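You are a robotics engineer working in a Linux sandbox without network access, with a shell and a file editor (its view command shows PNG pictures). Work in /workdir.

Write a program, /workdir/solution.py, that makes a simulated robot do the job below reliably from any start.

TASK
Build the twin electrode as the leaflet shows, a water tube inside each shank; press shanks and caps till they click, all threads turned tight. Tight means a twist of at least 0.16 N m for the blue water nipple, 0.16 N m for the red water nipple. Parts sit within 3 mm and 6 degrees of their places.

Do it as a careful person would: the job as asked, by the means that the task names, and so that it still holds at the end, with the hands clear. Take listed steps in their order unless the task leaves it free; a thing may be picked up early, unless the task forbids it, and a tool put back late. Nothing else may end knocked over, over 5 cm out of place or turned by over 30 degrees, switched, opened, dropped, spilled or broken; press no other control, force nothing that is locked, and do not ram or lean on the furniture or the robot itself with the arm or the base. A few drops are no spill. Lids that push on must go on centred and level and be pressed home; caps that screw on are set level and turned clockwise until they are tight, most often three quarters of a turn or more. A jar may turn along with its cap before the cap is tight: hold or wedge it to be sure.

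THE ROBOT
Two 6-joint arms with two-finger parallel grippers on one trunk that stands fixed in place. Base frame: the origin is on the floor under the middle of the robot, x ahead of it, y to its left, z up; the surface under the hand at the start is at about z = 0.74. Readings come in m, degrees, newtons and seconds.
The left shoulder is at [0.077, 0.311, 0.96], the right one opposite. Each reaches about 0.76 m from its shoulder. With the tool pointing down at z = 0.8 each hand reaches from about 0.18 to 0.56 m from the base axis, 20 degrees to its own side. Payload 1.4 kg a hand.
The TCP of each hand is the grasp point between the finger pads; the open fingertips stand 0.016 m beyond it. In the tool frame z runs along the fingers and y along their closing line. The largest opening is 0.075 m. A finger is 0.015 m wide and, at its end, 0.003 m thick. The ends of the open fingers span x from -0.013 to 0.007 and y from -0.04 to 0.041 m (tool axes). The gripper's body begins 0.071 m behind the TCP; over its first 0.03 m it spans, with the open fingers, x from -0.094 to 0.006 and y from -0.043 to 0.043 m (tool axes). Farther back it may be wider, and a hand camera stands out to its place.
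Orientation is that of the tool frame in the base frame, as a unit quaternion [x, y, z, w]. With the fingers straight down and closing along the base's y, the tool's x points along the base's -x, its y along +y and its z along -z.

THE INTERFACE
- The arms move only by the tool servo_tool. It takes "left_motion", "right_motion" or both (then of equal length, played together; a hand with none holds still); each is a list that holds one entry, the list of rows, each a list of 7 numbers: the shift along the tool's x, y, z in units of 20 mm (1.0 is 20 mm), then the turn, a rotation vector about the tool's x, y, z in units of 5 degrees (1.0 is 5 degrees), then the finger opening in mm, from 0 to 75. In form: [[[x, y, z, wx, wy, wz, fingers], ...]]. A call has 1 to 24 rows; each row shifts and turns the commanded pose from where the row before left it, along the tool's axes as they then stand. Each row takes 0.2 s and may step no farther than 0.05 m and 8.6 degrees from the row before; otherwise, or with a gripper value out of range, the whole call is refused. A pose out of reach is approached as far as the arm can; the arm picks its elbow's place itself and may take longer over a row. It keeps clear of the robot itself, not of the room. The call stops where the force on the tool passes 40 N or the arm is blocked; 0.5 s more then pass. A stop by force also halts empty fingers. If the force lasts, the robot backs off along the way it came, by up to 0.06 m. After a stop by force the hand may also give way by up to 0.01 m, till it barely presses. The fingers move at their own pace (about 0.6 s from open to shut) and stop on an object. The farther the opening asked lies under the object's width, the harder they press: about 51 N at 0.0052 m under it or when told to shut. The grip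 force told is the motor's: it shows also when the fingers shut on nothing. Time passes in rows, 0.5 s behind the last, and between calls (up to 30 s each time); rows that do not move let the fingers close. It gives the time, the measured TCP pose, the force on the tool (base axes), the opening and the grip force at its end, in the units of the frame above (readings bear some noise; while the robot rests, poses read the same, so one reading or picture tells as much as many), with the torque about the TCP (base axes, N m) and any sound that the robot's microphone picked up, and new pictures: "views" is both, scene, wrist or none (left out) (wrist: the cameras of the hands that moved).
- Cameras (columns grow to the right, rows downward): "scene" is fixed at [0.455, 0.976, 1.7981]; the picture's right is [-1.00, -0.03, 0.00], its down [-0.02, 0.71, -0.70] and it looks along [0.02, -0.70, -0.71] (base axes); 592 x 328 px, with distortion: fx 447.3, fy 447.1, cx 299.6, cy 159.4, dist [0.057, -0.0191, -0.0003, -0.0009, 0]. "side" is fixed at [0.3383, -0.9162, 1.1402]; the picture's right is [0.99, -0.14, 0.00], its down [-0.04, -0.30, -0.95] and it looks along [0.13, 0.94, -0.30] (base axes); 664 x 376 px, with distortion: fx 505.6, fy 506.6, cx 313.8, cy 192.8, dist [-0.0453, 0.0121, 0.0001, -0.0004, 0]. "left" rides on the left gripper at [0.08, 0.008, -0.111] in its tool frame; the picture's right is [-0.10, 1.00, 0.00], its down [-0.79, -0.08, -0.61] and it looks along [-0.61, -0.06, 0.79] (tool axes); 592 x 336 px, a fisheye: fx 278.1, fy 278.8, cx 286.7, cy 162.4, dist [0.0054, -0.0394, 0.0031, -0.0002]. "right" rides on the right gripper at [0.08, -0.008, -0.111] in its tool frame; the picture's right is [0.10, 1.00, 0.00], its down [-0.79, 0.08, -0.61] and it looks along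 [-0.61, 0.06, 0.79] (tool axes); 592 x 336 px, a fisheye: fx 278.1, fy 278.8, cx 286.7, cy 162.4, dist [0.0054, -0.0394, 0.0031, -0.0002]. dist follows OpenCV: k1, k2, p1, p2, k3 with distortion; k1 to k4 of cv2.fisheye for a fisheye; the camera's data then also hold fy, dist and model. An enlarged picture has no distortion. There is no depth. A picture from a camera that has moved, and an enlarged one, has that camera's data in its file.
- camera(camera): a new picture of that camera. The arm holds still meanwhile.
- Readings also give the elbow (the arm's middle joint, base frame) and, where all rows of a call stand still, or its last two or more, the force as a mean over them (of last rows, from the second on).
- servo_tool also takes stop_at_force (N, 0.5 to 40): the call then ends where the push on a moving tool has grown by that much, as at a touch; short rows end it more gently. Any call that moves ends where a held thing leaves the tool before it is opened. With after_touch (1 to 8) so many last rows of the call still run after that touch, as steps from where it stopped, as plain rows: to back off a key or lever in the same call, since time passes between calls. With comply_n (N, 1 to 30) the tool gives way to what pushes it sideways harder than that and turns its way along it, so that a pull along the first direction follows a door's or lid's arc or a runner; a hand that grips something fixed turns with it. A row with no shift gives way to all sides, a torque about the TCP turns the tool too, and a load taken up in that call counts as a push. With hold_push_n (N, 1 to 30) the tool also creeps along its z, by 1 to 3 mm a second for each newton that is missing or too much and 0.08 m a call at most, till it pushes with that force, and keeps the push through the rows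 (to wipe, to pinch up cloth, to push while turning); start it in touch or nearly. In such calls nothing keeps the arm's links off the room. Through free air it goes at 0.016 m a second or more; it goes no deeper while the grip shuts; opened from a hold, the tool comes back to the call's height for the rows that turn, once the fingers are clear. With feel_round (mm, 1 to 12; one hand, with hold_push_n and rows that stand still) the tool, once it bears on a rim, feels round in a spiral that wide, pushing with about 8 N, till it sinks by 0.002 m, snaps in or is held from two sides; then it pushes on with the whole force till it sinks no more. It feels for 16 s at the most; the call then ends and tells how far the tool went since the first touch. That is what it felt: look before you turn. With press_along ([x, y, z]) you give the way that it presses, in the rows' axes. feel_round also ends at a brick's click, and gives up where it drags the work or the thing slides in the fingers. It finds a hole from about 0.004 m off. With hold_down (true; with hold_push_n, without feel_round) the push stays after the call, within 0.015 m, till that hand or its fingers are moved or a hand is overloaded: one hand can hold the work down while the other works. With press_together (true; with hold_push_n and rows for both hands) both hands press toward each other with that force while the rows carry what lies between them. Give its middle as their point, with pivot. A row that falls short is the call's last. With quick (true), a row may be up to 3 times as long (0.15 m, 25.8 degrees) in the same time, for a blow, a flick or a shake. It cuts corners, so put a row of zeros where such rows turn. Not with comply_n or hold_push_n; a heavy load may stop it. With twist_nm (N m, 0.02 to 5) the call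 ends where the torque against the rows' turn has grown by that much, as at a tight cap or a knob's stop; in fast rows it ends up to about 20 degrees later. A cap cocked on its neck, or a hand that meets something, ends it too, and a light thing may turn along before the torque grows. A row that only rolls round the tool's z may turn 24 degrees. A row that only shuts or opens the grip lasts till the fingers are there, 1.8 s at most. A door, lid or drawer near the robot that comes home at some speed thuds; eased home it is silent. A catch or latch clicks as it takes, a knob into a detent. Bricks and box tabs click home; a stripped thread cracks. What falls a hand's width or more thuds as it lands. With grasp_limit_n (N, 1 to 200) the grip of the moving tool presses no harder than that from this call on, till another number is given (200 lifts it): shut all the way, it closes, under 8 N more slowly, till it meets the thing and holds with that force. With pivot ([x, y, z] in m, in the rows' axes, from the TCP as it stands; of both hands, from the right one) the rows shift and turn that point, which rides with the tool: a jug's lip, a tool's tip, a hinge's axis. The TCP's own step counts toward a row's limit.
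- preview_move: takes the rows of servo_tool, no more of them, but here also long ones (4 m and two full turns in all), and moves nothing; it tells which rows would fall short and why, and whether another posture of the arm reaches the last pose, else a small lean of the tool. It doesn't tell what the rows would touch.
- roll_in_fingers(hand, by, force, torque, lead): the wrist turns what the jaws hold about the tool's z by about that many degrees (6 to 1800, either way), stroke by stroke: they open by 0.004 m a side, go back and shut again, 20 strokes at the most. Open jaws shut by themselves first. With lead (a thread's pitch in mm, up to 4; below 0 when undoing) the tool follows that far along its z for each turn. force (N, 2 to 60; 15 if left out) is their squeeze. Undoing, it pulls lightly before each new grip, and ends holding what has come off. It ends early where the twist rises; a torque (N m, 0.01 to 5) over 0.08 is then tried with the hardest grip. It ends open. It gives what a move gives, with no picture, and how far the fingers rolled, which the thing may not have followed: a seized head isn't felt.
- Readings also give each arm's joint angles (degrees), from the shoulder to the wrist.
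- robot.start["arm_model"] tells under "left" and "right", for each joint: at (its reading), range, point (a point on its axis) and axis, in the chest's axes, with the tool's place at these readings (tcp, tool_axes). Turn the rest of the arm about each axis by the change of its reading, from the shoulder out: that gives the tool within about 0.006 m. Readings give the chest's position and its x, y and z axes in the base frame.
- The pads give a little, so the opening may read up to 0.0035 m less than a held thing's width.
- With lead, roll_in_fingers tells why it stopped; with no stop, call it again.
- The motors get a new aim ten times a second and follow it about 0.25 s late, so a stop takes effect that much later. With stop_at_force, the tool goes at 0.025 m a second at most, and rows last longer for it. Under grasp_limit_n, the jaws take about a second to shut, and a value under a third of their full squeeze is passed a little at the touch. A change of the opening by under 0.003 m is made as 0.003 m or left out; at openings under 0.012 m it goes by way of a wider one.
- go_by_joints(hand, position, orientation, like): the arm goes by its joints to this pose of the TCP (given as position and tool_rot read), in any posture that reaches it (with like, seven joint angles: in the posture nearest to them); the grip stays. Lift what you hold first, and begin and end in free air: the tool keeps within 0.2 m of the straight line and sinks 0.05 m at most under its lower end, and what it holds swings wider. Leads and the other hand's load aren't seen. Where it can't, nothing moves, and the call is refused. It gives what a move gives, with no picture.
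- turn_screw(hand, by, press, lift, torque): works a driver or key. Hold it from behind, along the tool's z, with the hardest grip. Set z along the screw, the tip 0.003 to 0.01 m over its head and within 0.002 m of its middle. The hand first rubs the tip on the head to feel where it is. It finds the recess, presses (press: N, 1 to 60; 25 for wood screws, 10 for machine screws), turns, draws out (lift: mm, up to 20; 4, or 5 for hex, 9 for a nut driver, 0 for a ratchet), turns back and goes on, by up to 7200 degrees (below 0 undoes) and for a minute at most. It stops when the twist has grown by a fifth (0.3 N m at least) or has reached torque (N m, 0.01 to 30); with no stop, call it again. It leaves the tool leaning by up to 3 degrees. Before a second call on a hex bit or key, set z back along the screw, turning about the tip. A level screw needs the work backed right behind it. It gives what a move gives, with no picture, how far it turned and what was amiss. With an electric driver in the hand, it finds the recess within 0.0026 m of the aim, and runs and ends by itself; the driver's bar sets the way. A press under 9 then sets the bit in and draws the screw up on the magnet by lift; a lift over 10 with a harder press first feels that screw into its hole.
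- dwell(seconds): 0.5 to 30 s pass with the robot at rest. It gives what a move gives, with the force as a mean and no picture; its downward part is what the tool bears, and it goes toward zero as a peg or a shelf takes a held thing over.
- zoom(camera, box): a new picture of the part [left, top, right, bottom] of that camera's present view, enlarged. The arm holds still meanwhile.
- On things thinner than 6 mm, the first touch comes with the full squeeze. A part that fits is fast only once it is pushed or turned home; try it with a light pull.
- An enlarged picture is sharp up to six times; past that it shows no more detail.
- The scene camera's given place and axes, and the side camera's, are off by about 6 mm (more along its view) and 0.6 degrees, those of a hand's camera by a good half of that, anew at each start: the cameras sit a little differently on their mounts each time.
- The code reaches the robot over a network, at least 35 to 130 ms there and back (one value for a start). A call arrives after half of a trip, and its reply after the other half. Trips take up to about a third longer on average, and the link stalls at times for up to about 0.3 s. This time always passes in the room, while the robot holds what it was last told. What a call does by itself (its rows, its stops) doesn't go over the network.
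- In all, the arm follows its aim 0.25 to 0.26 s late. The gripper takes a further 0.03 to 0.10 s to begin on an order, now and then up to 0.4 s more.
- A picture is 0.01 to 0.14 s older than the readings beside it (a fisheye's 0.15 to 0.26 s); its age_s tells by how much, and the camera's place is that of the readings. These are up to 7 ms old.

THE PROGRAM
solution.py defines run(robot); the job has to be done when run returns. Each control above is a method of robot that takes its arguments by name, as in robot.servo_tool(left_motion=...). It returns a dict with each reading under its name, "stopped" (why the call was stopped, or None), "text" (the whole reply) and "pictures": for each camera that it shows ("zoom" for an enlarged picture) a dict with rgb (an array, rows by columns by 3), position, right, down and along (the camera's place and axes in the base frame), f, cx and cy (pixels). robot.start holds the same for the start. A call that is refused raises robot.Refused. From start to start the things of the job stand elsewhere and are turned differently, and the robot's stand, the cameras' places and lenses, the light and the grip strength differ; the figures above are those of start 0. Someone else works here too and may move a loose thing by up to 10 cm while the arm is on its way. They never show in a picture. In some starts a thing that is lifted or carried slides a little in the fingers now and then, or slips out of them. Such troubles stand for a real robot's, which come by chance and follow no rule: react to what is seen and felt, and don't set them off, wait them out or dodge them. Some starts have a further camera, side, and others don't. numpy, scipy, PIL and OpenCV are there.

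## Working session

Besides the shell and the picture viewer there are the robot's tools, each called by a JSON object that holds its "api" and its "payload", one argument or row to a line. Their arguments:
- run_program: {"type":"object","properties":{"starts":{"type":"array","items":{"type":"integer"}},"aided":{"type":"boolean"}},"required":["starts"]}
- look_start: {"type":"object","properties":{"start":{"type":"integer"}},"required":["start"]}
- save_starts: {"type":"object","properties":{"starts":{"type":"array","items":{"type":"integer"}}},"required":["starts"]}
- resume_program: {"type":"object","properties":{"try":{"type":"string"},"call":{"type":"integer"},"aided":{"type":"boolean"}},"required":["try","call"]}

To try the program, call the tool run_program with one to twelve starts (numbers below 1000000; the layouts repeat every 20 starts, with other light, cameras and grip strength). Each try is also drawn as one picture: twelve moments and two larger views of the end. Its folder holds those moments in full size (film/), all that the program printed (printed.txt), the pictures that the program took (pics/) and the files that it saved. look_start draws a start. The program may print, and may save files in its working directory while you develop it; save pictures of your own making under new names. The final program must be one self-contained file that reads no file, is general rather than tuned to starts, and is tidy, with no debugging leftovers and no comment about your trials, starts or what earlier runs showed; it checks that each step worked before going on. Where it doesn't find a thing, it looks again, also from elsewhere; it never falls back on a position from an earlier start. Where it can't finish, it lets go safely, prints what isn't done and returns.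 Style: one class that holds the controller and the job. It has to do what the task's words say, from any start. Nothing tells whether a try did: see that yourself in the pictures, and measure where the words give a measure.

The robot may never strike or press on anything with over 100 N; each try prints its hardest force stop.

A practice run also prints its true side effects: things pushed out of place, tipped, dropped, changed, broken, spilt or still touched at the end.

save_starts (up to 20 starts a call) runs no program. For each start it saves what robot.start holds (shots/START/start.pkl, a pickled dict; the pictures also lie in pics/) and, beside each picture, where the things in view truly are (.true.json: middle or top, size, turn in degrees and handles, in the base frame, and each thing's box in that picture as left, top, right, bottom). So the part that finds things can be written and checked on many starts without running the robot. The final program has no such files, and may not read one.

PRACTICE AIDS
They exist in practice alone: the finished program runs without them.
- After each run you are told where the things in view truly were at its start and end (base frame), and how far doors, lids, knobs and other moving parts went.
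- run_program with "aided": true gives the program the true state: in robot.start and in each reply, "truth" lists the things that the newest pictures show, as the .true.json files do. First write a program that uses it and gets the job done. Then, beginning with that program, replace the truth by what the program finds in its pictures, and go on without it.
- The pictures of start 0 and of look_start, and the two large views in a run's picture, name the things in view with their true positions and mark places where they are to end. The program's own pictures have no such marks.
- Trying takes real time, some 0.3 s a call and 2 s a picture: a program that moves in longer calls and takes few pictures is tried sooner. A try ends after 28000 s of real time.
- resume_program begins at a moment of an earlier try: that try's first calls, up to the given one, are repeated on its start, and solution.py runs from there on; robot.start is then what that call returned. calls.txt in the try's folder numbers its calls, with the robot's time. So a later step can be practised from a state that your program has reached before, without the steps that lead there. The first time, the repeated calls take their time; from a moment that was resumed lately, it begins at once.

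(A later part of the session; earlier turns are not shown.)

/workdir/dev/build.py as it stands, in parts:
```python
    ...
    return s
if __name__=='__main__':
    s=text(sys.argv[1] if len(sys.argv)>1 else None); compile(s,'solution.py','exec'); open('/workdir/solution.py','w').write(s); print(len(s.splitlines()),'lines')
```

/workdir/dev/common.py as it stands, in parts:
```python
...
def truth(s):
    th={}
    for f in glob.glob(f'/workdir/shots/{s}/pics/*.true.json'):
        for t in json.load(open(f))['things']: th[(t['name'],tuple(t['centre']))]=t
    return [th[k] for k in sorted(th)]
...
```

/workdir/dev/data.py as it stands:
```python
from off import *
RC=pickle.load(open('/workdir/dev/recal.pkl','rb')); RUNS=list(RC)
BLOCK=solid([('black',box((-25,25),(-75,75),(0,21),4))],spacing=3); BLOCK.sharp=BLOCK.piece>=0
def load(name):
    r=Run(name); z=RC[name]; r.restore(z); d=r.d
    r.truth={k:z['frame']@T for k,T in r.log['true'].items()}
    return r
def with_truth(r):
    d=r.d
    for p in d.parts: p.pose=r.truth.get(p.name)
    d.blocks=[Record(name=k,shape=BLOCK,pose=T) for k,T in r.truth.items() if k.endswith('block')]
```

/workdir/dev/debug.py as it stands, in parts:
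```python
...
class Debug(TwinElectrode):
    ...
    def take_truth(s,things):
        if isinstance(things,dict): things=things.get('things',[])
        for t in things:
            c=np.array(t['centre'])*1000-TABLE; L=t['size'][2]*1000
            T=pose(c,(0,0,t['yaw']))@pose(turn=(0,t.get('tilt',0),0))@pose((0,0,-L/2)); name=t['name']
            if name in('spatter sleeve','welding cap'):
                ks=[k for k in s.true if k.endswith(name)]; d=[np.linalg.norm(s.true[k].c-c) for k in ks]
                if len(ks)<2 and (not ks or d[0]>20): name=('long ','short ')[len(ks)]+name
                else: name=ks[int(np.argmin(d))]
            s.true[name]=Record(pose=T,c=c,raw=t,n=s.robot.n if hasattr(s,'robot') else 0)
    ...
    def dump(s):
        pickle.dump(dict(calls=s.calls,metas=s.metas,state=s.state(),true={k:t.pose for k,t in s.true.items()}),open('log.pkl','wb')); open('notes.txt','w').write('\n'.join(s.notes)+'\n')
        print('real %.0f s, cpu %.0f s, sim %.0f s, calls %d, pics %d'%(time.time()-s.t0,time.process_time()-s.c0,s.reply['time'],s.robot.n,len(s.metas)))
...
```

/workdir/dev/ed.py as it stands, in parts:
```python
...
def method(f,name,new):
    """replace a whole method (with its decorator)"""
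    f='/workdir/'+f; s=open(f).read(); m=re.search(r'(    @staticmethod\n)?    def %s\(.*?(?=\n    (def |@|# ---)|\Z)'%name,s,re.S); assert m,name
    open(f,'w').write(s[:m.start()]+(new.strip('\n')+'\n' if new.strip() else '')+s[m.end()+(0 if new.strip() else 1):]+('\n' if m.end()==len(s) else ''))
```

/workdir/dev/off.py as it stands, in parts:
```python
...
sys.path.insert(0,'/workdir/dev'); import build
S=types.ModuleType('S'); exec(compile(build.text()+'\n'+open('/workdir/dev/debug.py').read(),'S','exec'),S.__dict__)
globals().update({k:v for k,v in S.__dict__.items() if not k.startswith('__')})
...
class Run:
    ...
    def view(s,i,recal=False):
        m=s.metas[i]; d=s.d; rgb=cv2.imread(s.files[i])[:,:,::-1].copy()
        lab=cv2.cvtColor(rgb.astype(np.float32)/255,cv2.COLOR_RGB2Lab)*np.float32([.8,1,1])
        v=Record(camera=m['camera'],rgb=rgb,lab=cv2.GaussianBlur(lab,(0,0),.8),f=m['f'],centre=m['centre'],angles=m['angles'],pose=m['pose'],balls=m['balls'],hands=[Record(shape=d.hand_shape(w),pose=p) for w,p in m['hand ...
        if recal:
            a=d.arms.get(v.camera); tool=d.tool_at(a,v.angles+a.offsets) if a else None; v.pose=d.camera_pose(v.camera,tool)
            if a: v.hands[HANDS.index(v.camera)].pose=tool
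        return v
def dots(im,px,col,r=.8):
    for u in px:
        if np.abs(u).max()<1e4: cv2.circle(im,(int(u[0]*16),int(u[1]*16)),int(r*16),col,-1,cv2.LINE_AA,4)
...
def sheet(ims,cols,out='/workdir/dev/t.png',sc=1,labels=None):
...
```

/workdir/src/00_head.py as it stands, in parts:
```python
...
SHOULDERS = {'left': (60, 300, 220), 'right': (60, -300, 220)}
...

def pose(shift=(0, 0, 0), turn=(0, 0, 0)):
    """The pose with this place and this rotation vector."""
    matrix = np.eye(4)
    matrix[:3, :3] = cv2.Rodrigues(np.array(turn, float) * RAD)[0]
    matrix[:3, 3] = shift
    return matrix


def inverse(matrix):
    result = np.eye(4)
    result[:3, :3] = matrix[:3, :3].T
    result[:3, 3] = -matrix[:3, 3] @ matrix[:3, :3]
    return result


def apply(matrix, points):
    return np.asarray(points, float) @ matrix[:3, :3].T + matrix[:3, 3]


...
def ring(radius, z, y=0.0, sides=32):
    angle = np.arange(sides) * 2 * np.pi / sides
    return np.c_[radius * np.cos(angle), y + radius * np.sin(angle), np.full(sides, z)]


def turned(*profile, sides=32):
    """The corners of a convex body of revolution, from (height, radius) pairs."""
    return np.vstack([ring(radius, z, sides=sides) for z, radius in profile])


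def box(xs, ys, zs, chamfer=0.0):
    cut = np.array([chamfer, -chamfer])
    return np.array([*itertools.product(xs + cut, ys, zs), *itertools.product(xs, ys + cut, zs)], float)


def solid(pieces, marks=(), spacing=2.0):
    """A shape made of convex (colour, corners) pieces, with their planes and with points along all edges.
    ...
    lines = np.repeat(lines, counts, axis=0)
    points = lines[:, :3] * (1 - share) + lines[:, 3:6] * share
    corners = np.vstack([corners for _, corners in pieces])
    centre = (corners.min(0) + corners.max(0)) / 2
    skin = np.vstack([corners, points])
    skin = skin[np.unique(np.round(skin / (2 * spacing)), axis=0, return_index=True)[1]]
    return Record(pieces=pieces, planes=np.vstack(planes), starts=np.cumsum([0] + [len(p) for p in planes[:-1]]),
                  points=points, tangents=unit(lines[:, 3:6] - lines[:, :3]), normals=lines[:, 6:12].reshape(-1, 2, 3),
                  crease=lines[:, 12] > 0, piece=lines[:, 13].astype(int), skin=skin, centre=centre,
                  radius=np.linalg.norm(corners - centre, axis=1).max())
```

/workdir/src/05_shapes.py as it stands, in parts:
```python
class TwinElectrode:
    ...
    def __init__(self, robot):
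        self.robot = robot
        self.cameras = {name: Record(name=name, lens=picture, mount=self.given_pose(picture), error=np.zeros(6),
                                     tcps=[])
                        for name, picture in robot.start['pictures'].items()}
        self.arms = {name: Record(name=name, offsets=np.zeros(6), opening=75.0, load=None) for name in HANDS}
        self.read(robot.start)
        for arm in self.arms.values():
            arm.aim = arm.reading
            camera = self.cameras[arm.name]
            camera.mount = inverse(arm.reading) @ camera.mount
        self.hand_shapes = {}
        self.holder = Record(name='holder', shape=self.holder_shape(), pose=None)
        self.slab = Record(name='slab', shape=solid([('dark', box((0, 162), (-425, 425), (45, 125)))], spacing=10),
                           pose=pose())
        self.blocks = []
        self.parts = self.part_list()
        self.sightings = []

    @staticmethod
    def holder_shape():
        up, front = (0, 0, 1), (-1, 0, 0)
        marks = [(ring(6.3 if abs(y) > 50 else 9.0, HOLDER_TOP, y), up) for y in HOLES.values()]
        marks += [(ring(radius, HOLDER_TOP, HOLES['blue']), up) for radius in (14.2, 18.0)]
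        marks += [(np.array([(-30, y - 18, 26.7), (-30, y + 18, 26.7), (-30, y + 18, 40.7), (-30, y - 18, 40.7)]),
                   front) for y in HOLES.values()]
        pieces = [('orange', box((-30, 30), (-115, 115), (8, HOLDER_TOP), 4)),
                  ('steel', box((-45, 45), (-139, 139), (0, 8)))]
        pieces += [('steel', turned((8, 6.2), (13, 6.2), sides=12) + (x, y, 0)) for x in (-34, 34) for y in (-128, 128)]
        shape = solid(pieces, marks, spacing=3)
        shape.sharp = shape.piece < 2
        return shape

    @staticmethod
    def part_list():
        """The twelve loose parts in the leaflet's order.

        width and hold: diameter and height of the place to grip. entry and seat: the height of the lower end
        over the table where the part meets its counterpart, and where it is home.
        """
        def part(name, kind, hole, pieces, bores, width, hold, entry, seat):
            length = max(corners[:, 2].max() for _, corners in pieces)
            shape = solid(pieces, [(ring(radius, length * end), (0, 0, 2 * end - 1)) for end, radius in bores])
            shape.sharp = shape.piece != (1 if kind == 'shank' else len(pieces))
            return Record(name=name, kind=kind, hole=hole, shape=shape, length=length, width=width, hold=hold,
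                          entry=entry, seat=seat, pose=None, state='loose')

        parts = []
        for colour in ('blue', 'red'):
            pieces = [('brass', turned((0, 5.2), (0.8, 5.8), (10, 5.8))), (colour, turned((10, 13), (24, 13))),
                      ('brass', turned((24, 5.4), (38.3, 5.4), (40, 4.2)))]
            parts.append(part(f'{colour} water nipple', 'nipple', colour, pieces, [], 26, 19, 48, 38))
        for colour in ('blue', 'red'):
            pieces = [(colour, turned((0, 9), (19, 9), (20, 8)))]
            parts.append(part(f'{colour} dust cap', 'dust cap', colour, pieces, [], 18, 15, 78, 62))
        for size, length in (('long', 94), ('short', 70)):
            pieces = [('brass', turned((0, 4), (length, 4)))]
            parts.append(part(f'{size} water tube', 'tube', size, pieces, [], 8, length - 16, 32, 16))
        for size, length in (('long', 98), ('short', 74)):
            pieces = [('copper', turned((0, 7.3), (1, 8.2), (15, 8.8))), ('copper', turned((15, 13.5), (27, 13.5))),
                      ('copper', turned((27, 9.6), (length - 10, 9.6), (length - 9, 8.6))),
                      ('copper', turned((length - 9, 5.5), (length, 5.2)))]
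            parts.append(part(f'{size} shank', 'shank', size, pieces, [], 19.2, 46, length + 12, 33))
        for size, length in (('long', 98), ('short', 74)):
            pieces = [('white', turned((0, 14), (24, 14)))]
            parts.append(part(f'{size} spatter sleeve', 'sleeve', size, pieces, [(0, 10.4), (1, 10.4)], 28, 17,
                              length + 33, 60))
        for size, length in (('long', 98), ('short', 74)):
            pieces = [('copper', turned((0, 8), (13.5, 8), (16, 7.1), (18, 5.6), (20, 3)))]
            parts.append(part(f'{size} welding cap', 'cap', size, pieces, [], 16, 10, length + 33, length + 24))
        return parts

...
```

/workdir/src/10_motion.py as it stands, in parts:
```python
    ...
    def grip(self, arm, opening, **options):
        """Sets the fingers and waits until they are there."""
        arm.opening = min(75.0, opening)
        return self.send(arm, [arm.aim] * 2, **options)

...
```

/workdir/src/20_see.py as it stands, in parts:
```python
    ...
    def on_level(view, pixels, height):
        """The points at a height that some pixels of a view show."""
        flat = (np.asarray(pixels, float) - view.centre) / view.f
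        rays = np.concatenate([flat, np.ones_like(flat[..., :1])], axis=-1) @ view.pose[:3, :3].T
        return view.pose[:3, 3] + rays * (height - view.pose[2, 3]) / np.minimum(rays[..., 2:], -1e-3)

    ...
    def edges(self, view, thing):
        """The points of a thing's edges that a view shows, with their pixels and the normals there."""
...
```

```bash
cd /workdir; cat > src/30_find.py <<'EOF'
    # ------------------------------------------------------------------ finding the loose things

    @staticmethod
    def colours(rgb):
        """For each colour of the job, how well each pixel fits it. The green table sets the white balance."""
        logs = np.log(cv2.GaussianBlur(rgb.astype(np.float32), (0, 0), 0.7) + 8)
        green = (logs[..., 1] > logs[..., 0] + 0.15) & (logs[..., 1] > logs[..., 2] + 0.03)
        logs -= np.median(logs[green], axis=0) if green.mean() > 0.03 else np.float32([4.65, 4.99, 4.79])
        tones = np.dstack([logs[..., 0] - logs[..., 1], logs[..., 2] - logs[..., 1], logs[..., 1]])
        return {name: sum(np.exp(-0.5 * (((tones - np.float32(mean)) / np.float32(spread)) ** 2).sum(2))
                          / np.float32(16 * np.prod(spread) * len(shades)) for mean, spread in shades)
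                for name, shades in SHADES.items()}

    def paint(self, view, shape, place, canvas, corner=(0, 0), floor=0.0):
        """Fills what a shape covers in a view, each piece with its number from 1 on."""
        pieces = [apply(place, corners) for _, corners in shape.pieces]
        depths = [apply(inverse(view.pose), corners)[:, 2] for corners in pieces]
        for index in np.argsort([-depth.mean() for depth in depths]):
            if depths[index].min() > 15:
                pixels = self.pixels(view, np.maximum(pieces[index], (-np.inf, -np.inf, floor))) - corner
                cv2.fillConvexPoly(canvas, cv2.convexHull(np.int32(pixels * 4)), int(index) + 1, shift=2)
        return canvas

    def evidence(self, view):
        """A reduced copy of a view, with maps of how much each pixel speaks for each colour of a loose thing."""
        height, width = view.rgb.shape[:2]
        middle = self.on_level(view, (width / 2, height / 2), 0)
        grain = min(np.linalg.norm(middle - view.pose[:3, 3]), 1500) / view.f
        scale = min(1.0, grain / 0.7)
        rgb = cv2.resize(view.rgb, None, fx=scale, fy=scale, interpolation=cv2.INTER_AREA)
        small = Record(pose=view.pose, f=view.f * scale, centre=(view.centre + 0.5) * scale - 0.5, grain=grain / scale)
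        fits = self.colours(rgb)
        veiled, fixed = np.zeros((2, *rgb.shape[:2]), np.uint8)
        for hand in view.hands:
            self.paint(small, hand.shape, hand.pose, veiled)
        for ball in view.balls:
            depth = apply(inverse(view.pose), ball[:3])[2]
            if depth > 2 * ball[3]:
                cv2.circle(veiled, np.int32(self.pixels(small, ball[:3])), int(ball[3] * small.f / depth), 1, -1)
        for thing in [self.holder, self.slab] + [part for part in self.parts if part.state != 'loose']:
            self.paint(small, thing.shape, thing.pose, fixed)
        small.veiled, small.fixed = (cv2.dilate(mask, np.ones((5, 5))) > 0 for mask in (veiled, fixed))
        small.table = fits['table'] > 0.5 * sum(fit for name, fit in fits.items() if name != 'table') + 0.01
        small.maps = {}
        for name, fit in fits.items():
            rival = fits['table'] + 0.15 * np.max([other for key, other in fits.items() if key != name], axis=0)
            weight = np.clip(np.log((fit + 0.02) / (rival + 0.02)), -1.5, 2.0)
            small.maps[name] = np.float32(np.where(small.veiled, 0, np.where(small.fixed, -0.1, weight)))
        return small

    @staticmethod
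    def resting_pose(part, place, heading, tilt):
        """A part's pose on the table with its middle over a place, its axis swung by tilt toward heading."""
        turn = pose(turn=(0, 0, heading)) @ pose(turn=(0, tilt, 0))
        lowest = min(apply(turn, corners)[:, 2].min() for _, corners in part.shape.pieces)
        return pose((*(place - apply(turn, part.shape.centre))[:2], -lowest)) @ turn

    def try_pose(self, small, part, place, slide, floor=0.0):
        """Slides a part's picture by up to slide pixels to where the colours speak for it most."""
        outline = self.pixels(small, apply(place, part.shape.skin))
        corner = np.floor(outline.min(0)).astype(int) - 1
        size = np.ceil(outline.max(0)).astype(int) + 2 - corner
        if size.max() > 500:
            return Record(score=0.0)
        labels = self.paint(small, part.shape, place, np.zeros(size[::-1], np.uint8), corner, floor)
        names = [colour for colour, _ in part.shape.pieces]
        shift = np.float32([[1, 0, slide[0] - corner[0]], [0, 1, slide[1] - corner[1]]])
        score = sum(cv2.matchTemplate(cv2.warpAffine(small.maps[name], shift, size + 2 * slide, flags=cv2.INTER_NEAREST),
                                      np.float32([0] + [n == name for n in names])[labels], cv2.TM_CCORR)
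                    for name in sorted(set(names)))
        step = np.array(np.unravel_index(score.argmax(), score.shape))[::-1] - slide
        middle = apply(place, part.shape.centre)
        moved = self.on_level(small, self.pixels(small, middle) + step, middle[2]) - middle
        return Record(part=part, pose=pose(moved) @ place, score=float(score.max()), floor=floor)

    def candidates(self, small, part, known):
        """The best pose of a part at each patch of its colour; known keeps what was worked out before."""
        patches = cv2.morphologyEx(np.uint8(small.maps[part.colour] > 0.7), cv2.MORPH_OPEN, np.ones((3, 3)))
        patches = cv2.morphologyEx(patches, cv2.MORPH_CLOSE, np.ones((3, 3)))
        for left, top, width, height, area in cv2.connectedComponentsWithStats(patches)[2][1:]:
            key = part.model, left, top, width, height, area
            if key not in known:
                known[key] = Record(score=0.0)
                place = self.on_level(small, (left + width / 2, top + height / 2), part.width / 2)
                pixel = np.linalg.norm(place - small.pose[:3, 3]) / small.f
                around = np.s_[max(0, top - 10):top + height + 10, max(0, left - 10):left + width + 10]
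                if (0.08 < area * pixel ** 2 / part.area < 8 and small.table[around].mean() > 0.08
                        and min(np.linalg.norm(place - shoulder) for shoulder in SHOULDERS.values()) < 850):
                    slide = np.int32(np.maximum((width, height), part.shape.radius / pixel) * 0.55)
                    step = min(15, round(400 / part.shape.radius))
                    poses = [self.resting_pose(part, place, heading, tilt) for tilt in part.tilts
                             for heading in range(0, 360 if tilt else 180 if part.kind == 'block' else 1, step)]
                    known[key] = max((self.try_pose(small, part, at, slide) for at in poses), key=lambda f: f.score)
            yield known[key]

    def detect(self, view):
        """The loose things in a view: always the one that explains most of what is still unexplained."""
        small = self.evidence(view)
        models = {part.model: part for part in self.blocks + self.parts if part.state == 'loose'}
        found, known = [], {}
        for _ in range(20):
            options = [option for part in models.values() for option in self.candidates(small, part, known)]
            best = max(options, key=lambda option: option.score, default=None)
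            if best is None or best.score * small.grain ** 2 < 60:
                break
            covered = self.judge(small, best)
            best.score = 0.0
            if best.quality and best.part.kind == 'block':
                foot = best.pose @ pose((0, 0, 4))
                tubes = [self.try_pose(small, part, foot, np.int32([3, 3]), 21) for part in models.values()
                         if part.kind == 'tube']
                tube = max(tubes, key=lambda option: option.score, default=None)
                if tube and tube.score * small.grain ** 2 > 60:
                    covered |= self.judge(small, tube)
                    tube.pose, tube.quality = foot, min(tube.whole, best.quality)
                    found.append(tube)
            if best.plausible:
                found.append(best)
                small.fixed |= covered
                for weights in small.maps.values():
                    weights[covered] = -0.1
        return [item for item in found if item.quality > 0], small

    def judge(self, small, option):
        """Rates a pose by how well it is filled, set off from the table and in full view; returns what it covers."""
        margin = 30
        size = np.add(small.table.shape, 2 * margin)
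        labels = self.paint(small, option.part.shape, option.pose, np.zeros(size, np.uint8), (-margin, -margin),
                            option.floor)
        distance = cv2.distanceTransform(np.uint8(labels == 0), cv2.DIST_L2, 3) * small.grain
        open_view, table, fixed = (np.pad(mask, margin) for mask in (~small.veiled, small.table, small.fixed))
        body, rim = labels > 0, (distance > 2.5) & (distance < 7)
        shown = (body & open_view & ~fixed).sum()
        filled = option.score / max(shown, 1)
        apart = (rim & table).sum() / max((rim & open_view & ~fixed).sum(), 1)
        option.whole = float(open_view[distance < 3].mean() > 0.97)
        option.plausible = filled > 0.6 and apart > 0.55
        option.quality = option.plausible * option.whole * min(filled, 1.5) * (shown / body.sum()) ** 2
        return (distance < 2.5)[margin:-margin, margin:-margin]

EOF
python3 - <<'EOF'
import sys; sys.path.insert(0,'dev'); from ed import *
sub('src/00_head.py',"""

def pose(shift""","""
# Each colour as a few shades: mean and spread of log(R/G), log(B/G) and log(G), taken relative to the green table.
SHADES = {
    'table': (((0.02, 0.01, -0.1), (0.05, 0.04, 0.3)), ((0.04, 0.01, -0.6), (0.07, 0.05, 0.35))),
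    'red': (((1.25, 0.02, -0.85), (0.35, 0.11, 0.45)), ((1.75, -0.3, -1.65), (0.35, 0.18, 0.4))),
    'blue': (((-0.35, 0.73, -0.75), (0.2, 0.18, 0.4)), ((-0.05, 0.7, -0.2), (0.12, 0.14, 0.3))),
    'brass': (((0.5, -0.45, -0.4), (0.12, 0.18, 0.75)), ((0.27, -0.57, -0.6), (0.11, 0.2, 0.35)),
              ((0.75, -0.85, -0.5), (0.13, 0.3, 0.35))),
    'copper': (((0.58, 0.06, -0.3), (0.09, 0.05, 0.4)), ((0.3, -0.08, -0.6), (0.15, 0.07, 0.3)),
               ((0.4, 0.13, 0.3), (0.09, 0.05, 0.25)), ((0.85, -0.08, -1.1), (0.25, 0.1, 0.6))),
    'bronze': (((0.8, -0.25, -0.2), (0.09, 0.08, 0.25)), ((0.7, -0.35, -0.7), (0.25, 0.12, 0.3)),
               ((0.52, -0.06, 0.1), (0.16, 0.11, 0.35))),
    'white': (((0.34, 0.18, 0.2), (0.05, 0.04, 0.35)), ((0.23, 0.09, -0.4), (0.07, 0.05, 0.5))),
    'black': (((0.36, 0.25, -0.9), (0.05, 0.05, 0.35)), ((0.1, 0.08, -1.5), (0.17, 0.11, 0.45)),
              ((0.32, 0.2, -0.4), (0.05, 0.04, 0.3))),
}


def pose(shift""")
method('src/05_shapes.py','part_list','''
    @staticmethod
    def part_list():
        """The twelve loose parts in the leaflet's order.

        tilts: the ways it can rest on the table. width and hold: diameter and height of the place to grip.
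        entry and seat: the height of its lower end over the table where it meets its counterpart, and at home.
        """
        def add(name, kind, pieces, bores, **facts):
            length = max(corners[:, 2].max() for _, corners in pieces)
            shape = solid(pieces, [(ring(radius, length * end), (0, 0, 2 * end - 1)) for end, radius in bores])
            shape.sharp = shape.piece != (1 if kind == 'shank' else len(pieces))
            parts.append(Record(name=name, kind=kind, hole=name.split()[0], shape=shape, length=length,
                                model=kind if kind in ('sleeve', 'cap') else name, colour=pieces[len(pieces) // 2][0],
                                area=length * facts['width'], pose=None, quality=0.0, state='loose', **facts))

        parts, sizes = [], (('long', 98), ('short', 74))
        for colour in ('blue', 'red'):
            add(f'{colour} water nipple', 'nipple',
                [('brass', turned((0, 5.2), (0.8, 5.8), (10, 5.8))), (colour, turned((10, 13), (24, 13))),
                 ('brass', turned((24, 5.4), (38.3, 5.4), (40, 4.2)))],
                [], tilts=(90, 117, 55), width=26, hold=19, entry=48, seat=38)
        for colour in ('blue', 'red'):
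            add(f'{colour} dust cap', 'dust cap', [(colour, turned((0, 9), (19, 9), (20, 8)))],
                [], tilts=(0, 90), width=18, hold=15, entry=78, seat=62)
        for size, length in sizes:
            add(f'{size} water tube', 'tube', [('brass', turned((0, 4), (length - 4, 4)))],
                [], tilts=(90,), width=8, hold=length - 20, entry=32, seat=16)
        for size, length in sizes:
            add(f'{size} shank', 'shank',
                [('copper', turned((0, 7.3), (1, 8.2), (15, 8.8))), ('copper', turned((15, 13.2), (27, 13.2))),
                 ('copper', turned((27, 9.6), (length - 10, 9.6), (length - 9, 8.6))),
                 ('copper', turned((length - 9, 5.5), (length, 5.2)))],
                [], tilts=(93,), width=19.2, hold=46, entry=length + 12, seat=33)
        for size, length in sizes:
            add(f'{size} shank\\'s sleeve', 'sleeve', [('white', turned((0, 14), (24, 14)))],
                [(0, 10.4), (1, 10.4)], tilts=(0, 90), width=28, hold=17, entry=length + 33, seat=60)
        for size, length in sizes:
            add(f'{size} shank\\'s welding cap', 'cap',
                [('bronze', turned((0, 8), (13.5, 8), (16, 7.1), (18, 5.6), (20, 3)))],
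                [], tilts=(90, 0), width=16, hold=10, entry=length + 33, seat=length + 24)
        return parts
''')
sub('src/05_shapes.py',"        self.blocks = []\n","""        block = solid([('black', box((-25, 25), (-75, 75), (0, 21), 4))], spacing=3)
        self.blocks = [Record(name='block', kind='block', model='block', shape=block, colour='black', area=7500,
                              width=30, tilts=(0,), pose=None, quality=0.0, state='loose') for _ in range(2)]
""")
sub('src/00_head.py',"skin=skin, centre=centre,\n                  radius=","sharp=np.ones(len(points), bool), skin=skin,\n                  centre=centre, radius=")
sub('dev/debug.py',"""                ks=[k for k in s.true if k.endswith(name)];""","""                name="shank's "+name.replace('spatter ',''); ks=[k for k in s.true if k.endswith(name)];""")
sub('dev/data.py',"r.truth={k:z['frame']@T","""r.truth={k.replace('spatter sleeve',"shank's sleeve").replace('t welding',"t shank's welding").replace('g welding',"g shank's welding"):z['frame']@T""")
EOF
cd dev; cat > det.py <<'EOF'
from data import *
def axis_err(a,b): return np.degrees(np.arccos(np.clip(a[:3,2]@b[:3,2],-1,1)))
def check(name):
    r=load(name); d=r.d; bad=[]; stat=[]; seen=set(); t0=time.time(); n=0
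    model=lambda k:'block' if k.endswith('block') else [p for p in d.parts if p.name==k][0].model
    T={k:t for k,t in r.truth.items() if k!='leaflet'}
    for i,m in enumerate(r.metas):
        if m['tag']=='holder': continue
        v=r.view(i,True); found,small=d.detect(v); n+=1; msg=[]; hit=set()
        for f in found:
            c=apply(f.pose,f.part.shape.centre); ks=[(np.linalg.norm(apply(t,f.part.shape.centre)-c),k) for k,t in T.items() if model(k)==f.part.model]; e,k=min(ks) if ks else (999,None)
            a=axis_err(f.pose,T[k]) if k else 0
            if e>15 or a>30: msg.append('%s %s e%.0f a%.0f q%.2f'%('FALSE' if e>15 else 'turn',f.part.model,e,a,f.quality))
            else: stat.append((m['tag'][:3],f.part.kind,e,a,f.quality))
            if e<15: hit.add(k)
            if e<15 and not m['tag'].startswith('close'): seen.add(k)
        if m['tag'].startswith('close'):
            k=m['tag'][6:].replace('spatter sleeve',"shank's sleeve").replace('t welding',"t shank's welding").replace('g welding',"g shank's welding")
            if k not in hit: msg.append('MISS '+k)
        if msg:
            im=v.rgb[:,:,::-1].copy()
            for f in found: dots(im,d.edges(v,Record(shape=f.part.shape,pose=f.pose))[1],(255,0,255))
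            bad.append((im,'%s %d %s'%(name[9:],i,'; '.join(msg))))
    print(name,'%.1fs/view'%((time.time()-t0)/n),'unseen:',[k for k in T if k not in seen],flush=True)
    return bad,stat
if __name__=='__main__':
    import multiprocessing as mp; cv2.setNumThreads(1)
    out=mp.Pool(2).map(check,RUNS[int(sys.argv[1]):int(sys.argv[2])]); bad=sum((o[0] for o in out),[]); stat=sum((o[1] for o in out),[])
    pickle.dump(bad,open('bad.pkl','wb')); print(len(bad),'bad views;',len(stat),'good'); print(' | '.join(b[1] for b in bad)[:2500])
    for k in sorted({s[1] for s in stat}): print(k,np.percentile([s[2:] for s in stat if s[1]==k and s[0]=='clo'],[50,90],axis=0).tolist() and np.percentile([s[2:] for s in stat if s[1]==k and s[0]=='clo'],[10,50,90],axis=0).T.round(1).tolist())
    if bad: sheet([cv2.resize(b[0],None,fx=.65,fy=.65,interpolation=cv2.INTER_AREA) for b in bad[:20]],5,labels=[b[1] for b in bad])
EOF
export OMP_NUM_THREADS=1 OPENBLAS_NUM_THREADS=1; time python3 det.py 0 6
```

```text
007_start0 0.8s/view unseen: []
007_start2 0.9s/view unseen: ["long shank's sleeve", 'blue dust cap']
008_start21 0.8s/view unseen: []
008_start24 0.9s/view unseen: ['short shank']
008_start26 0.7s/view unseen: ['short water tube', "short shank's welding cap", 'red dust cap', 'short shank block']
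008_start25 0.8s/view unseen: []
102 bad views; 374 good
0 3 turn red dust cap e6 a90 q1.35; FALSE short water tube e59 a90 q0.35 | 0 4 turn sleeve e7 a90 q1.50; turn red dust cap e6 a90 q1.29 | 0 8 turn sleeve e7 a90 q1.50 | 0 9 FALSE short water tube e489 a90 q0.27 | 0 13 FALSE red dust cap e345 a90 q0.08 | 0 14 FALSE long water tube e116 a90 q0.41; FALSE block e29 a0 q0.36; FALSE sleeve e16 a90 q1.22; FALSE red water nipple e19 a8 q0.90; FALSE sleeve e81 a90 q0.04; FALSE long water tube e797 a90 q1.50; FALSE long water tube e655 a90 q1.01 | 0 15 turn red dust cap e3 a90 q1.31 | 0 16 FALSE long water tube e679 a90 q1.50; FALSE short water tube e78 a90 q0.07 | 0 19 FALSE short shank e321 a17 q0.77; FALSE blue water nipple e23 a1 q1.19; FALSE cap e24 a16 q1.35; FALSE long water tube e295 a90 q1.50; FALSE long water tube e161 a90 q1.24; turn blue dust cap e4 a90 q0.29 | 0 20 turn red water nipple e15 a172 q0.99 | 0 22 FALSE long water tube e258 a90 q1.50; FALSE long water tube e134 a90 q1.47 | 0 24 turn blue dust cap e1 a90 q1.50; FALSE short water tube e458 a90 q0.61; MISS long water tube | 0 27 turn blue dust cap e6 a90 q1.50 | 0 30 FALSE short water tube e76 a90 q0.03; MISS short water tube | 2 3 turn sleeve e6 a90 q1.50 | 2 4 turn red water nipple e7 a97 q1.16 | 2 5 turn red water nipple e7 a97 q1.17; turn cap e9 a90 q1.32 | 2 9 turn cap e12 a180 q1.29 | 2 10 FALSE long water tube e85 a90 q0.83 | 2 13 turn red water nipple e1 a97 q1.31; turn red dust cap e2 a90 q1.26 | 2 16 turn red dust cap e3 a90 q1.15 | 2 17 FALSE short shank e200 a91 q0.28; FALSE block e75 a0 q0.03; FALSE cap e17 a180 q1.34; FALSE long water tube e286 a90 q1.50; FALSE short water tube e649 a90 q0.98 | 2 19 turn red water nipple e10 a97 q1.34 | 2 20 turn red water nipple e3 a109 q1.05; FALSE long water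 tube e162 a90 q1.50; FALSE short water tube e582 a90 q0.19 | 2 21 FALSE long water tube e556 a90 q0.05; FALSE short water tube e98 a90 q0.02 | 2 22 turn red dust cap e6 a90 q1.14 | 2 26 turn red water nipple e3 a97 q1.13 | 2 29 FALSE short water tube e564 a90 q1.11; MISS long water tube | 2 30 FALSE sleeve e255 a90 q0.23; FALSE sleeve e256 a90 q0.06 | 2 31 turn sleeve e3 a90 q1.50 | 21 4 FALSE sleeve e461 a90 q0.03 | 21 5 FALSE sleeve e485 a90 q0.03; FALSE sleeve e467 a90 q0.02; FALSE sleeve e452 a90 q0.02 | 21 6 FALSE short water tube e436 a90 q0.55; FALSE sleeve e431 a90 q0.01 | 21 9 turn cap e9 a90 q1.37 | 21 10 turn cap e9 a90 q1.39 | 21 11 FALSE short water tube e109 a90 q0.88; turn red dust cap e8 a90 q1.29 | 21 13 FALSE long water tub
block [[5.2, 5.2, 5.2], [0.0, 0.0, 0.0], [1.5, 1.5, 1.5]]
cap [[0.6, 2.5, 5.4], [0.8, 4.8, 7.2], [1.1, 1.5, 1.5]]
dust cap [[1.0, 3.0, 5.6], [0.0, 0.0, 0.0], [1.4, 1.5, 1.5]]
nipple [[1.1, 3.1, 7.1], [0.8, 2.6, 4.2], [1.2, 1.3, 1.5]]
shank [[1.1, 3.3, 5.3], [1.8, 3.1, 4.9], [1.2, 1.4, 1.5]]
sleeve [[1.3, 2.0, 4.3], [0.0, 0.0, 0.0], [1.5, 1.5, 1.5]]
tube [[5.2, 5.2, 5.2], [0.0, 0.0, 0.0], [1.0, 1.0, 1.0]]
real	1m19.310s
user	2m34.399s
sys	0m0.498s
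```

View /workdir/dev/t.png

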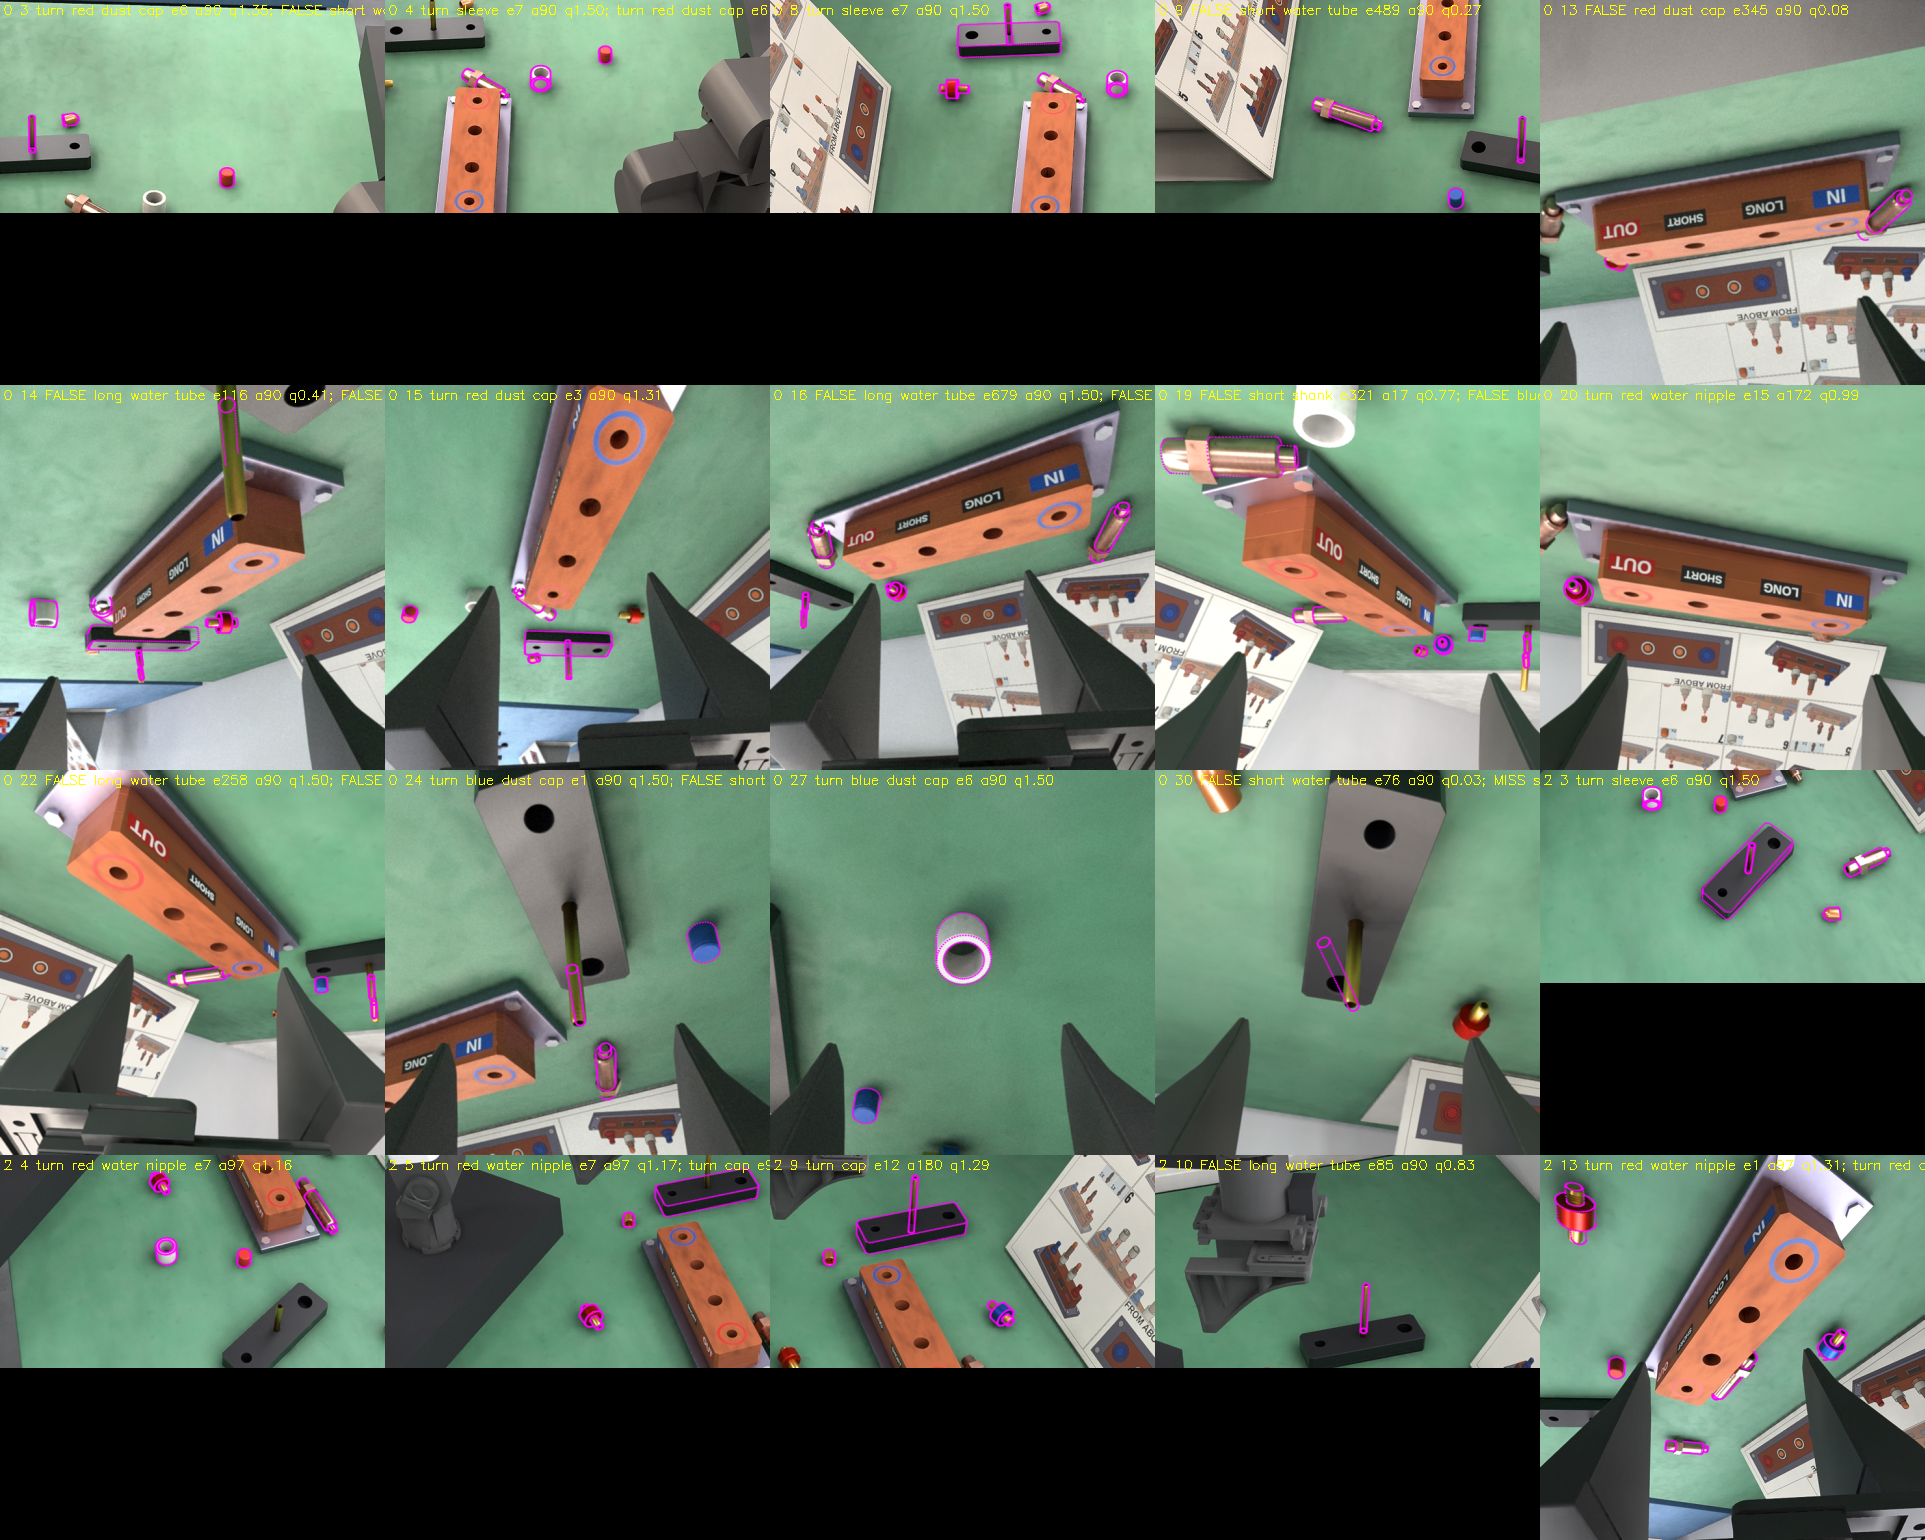

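```bash
cd /workdir && ls && wc -l src/* dev/*.py
```

```text
dev
pics
runs
shots
solution.py
src
start0
   137 src/00_head.py
    98 src/05_shapes.py
   223 src/10_motion.py
   207 src/20_see.py
   131 src/25_calibrate.py
   140 src/30_find.py
     3 src/90_run.py
    67 dev/base_exp.py
     8 dev/build.py
    14 dev/cal1.py
    30 dev/cal2.py
    36 dev/cal3.py
     7 dev/cal3f.py
    38 dev/col.py
    29 dev/common.py
    11 dev/data.py
    51 dev/debug.py
    31 dev/det.py
     7 dev/ed.py
    48 dev/fing.py
    30 dev/gauge.py
    34 dev/gauge2.py
    34 dev/hand.py
    22 dev/hgeo.py
    19 dev/hgeo2.py
    18 dev/hgeo3.py
    14 dev/holder0.py
    21 dev/kin0.py
    39 dev/off.py
    53 dev/pgeo.py
    21 dev/recal.py
    15 dev/sheet.py
    24 dev/tail_data.py
    10 dev/tile.py
   100 dev/vis1.py
  1770 total
```

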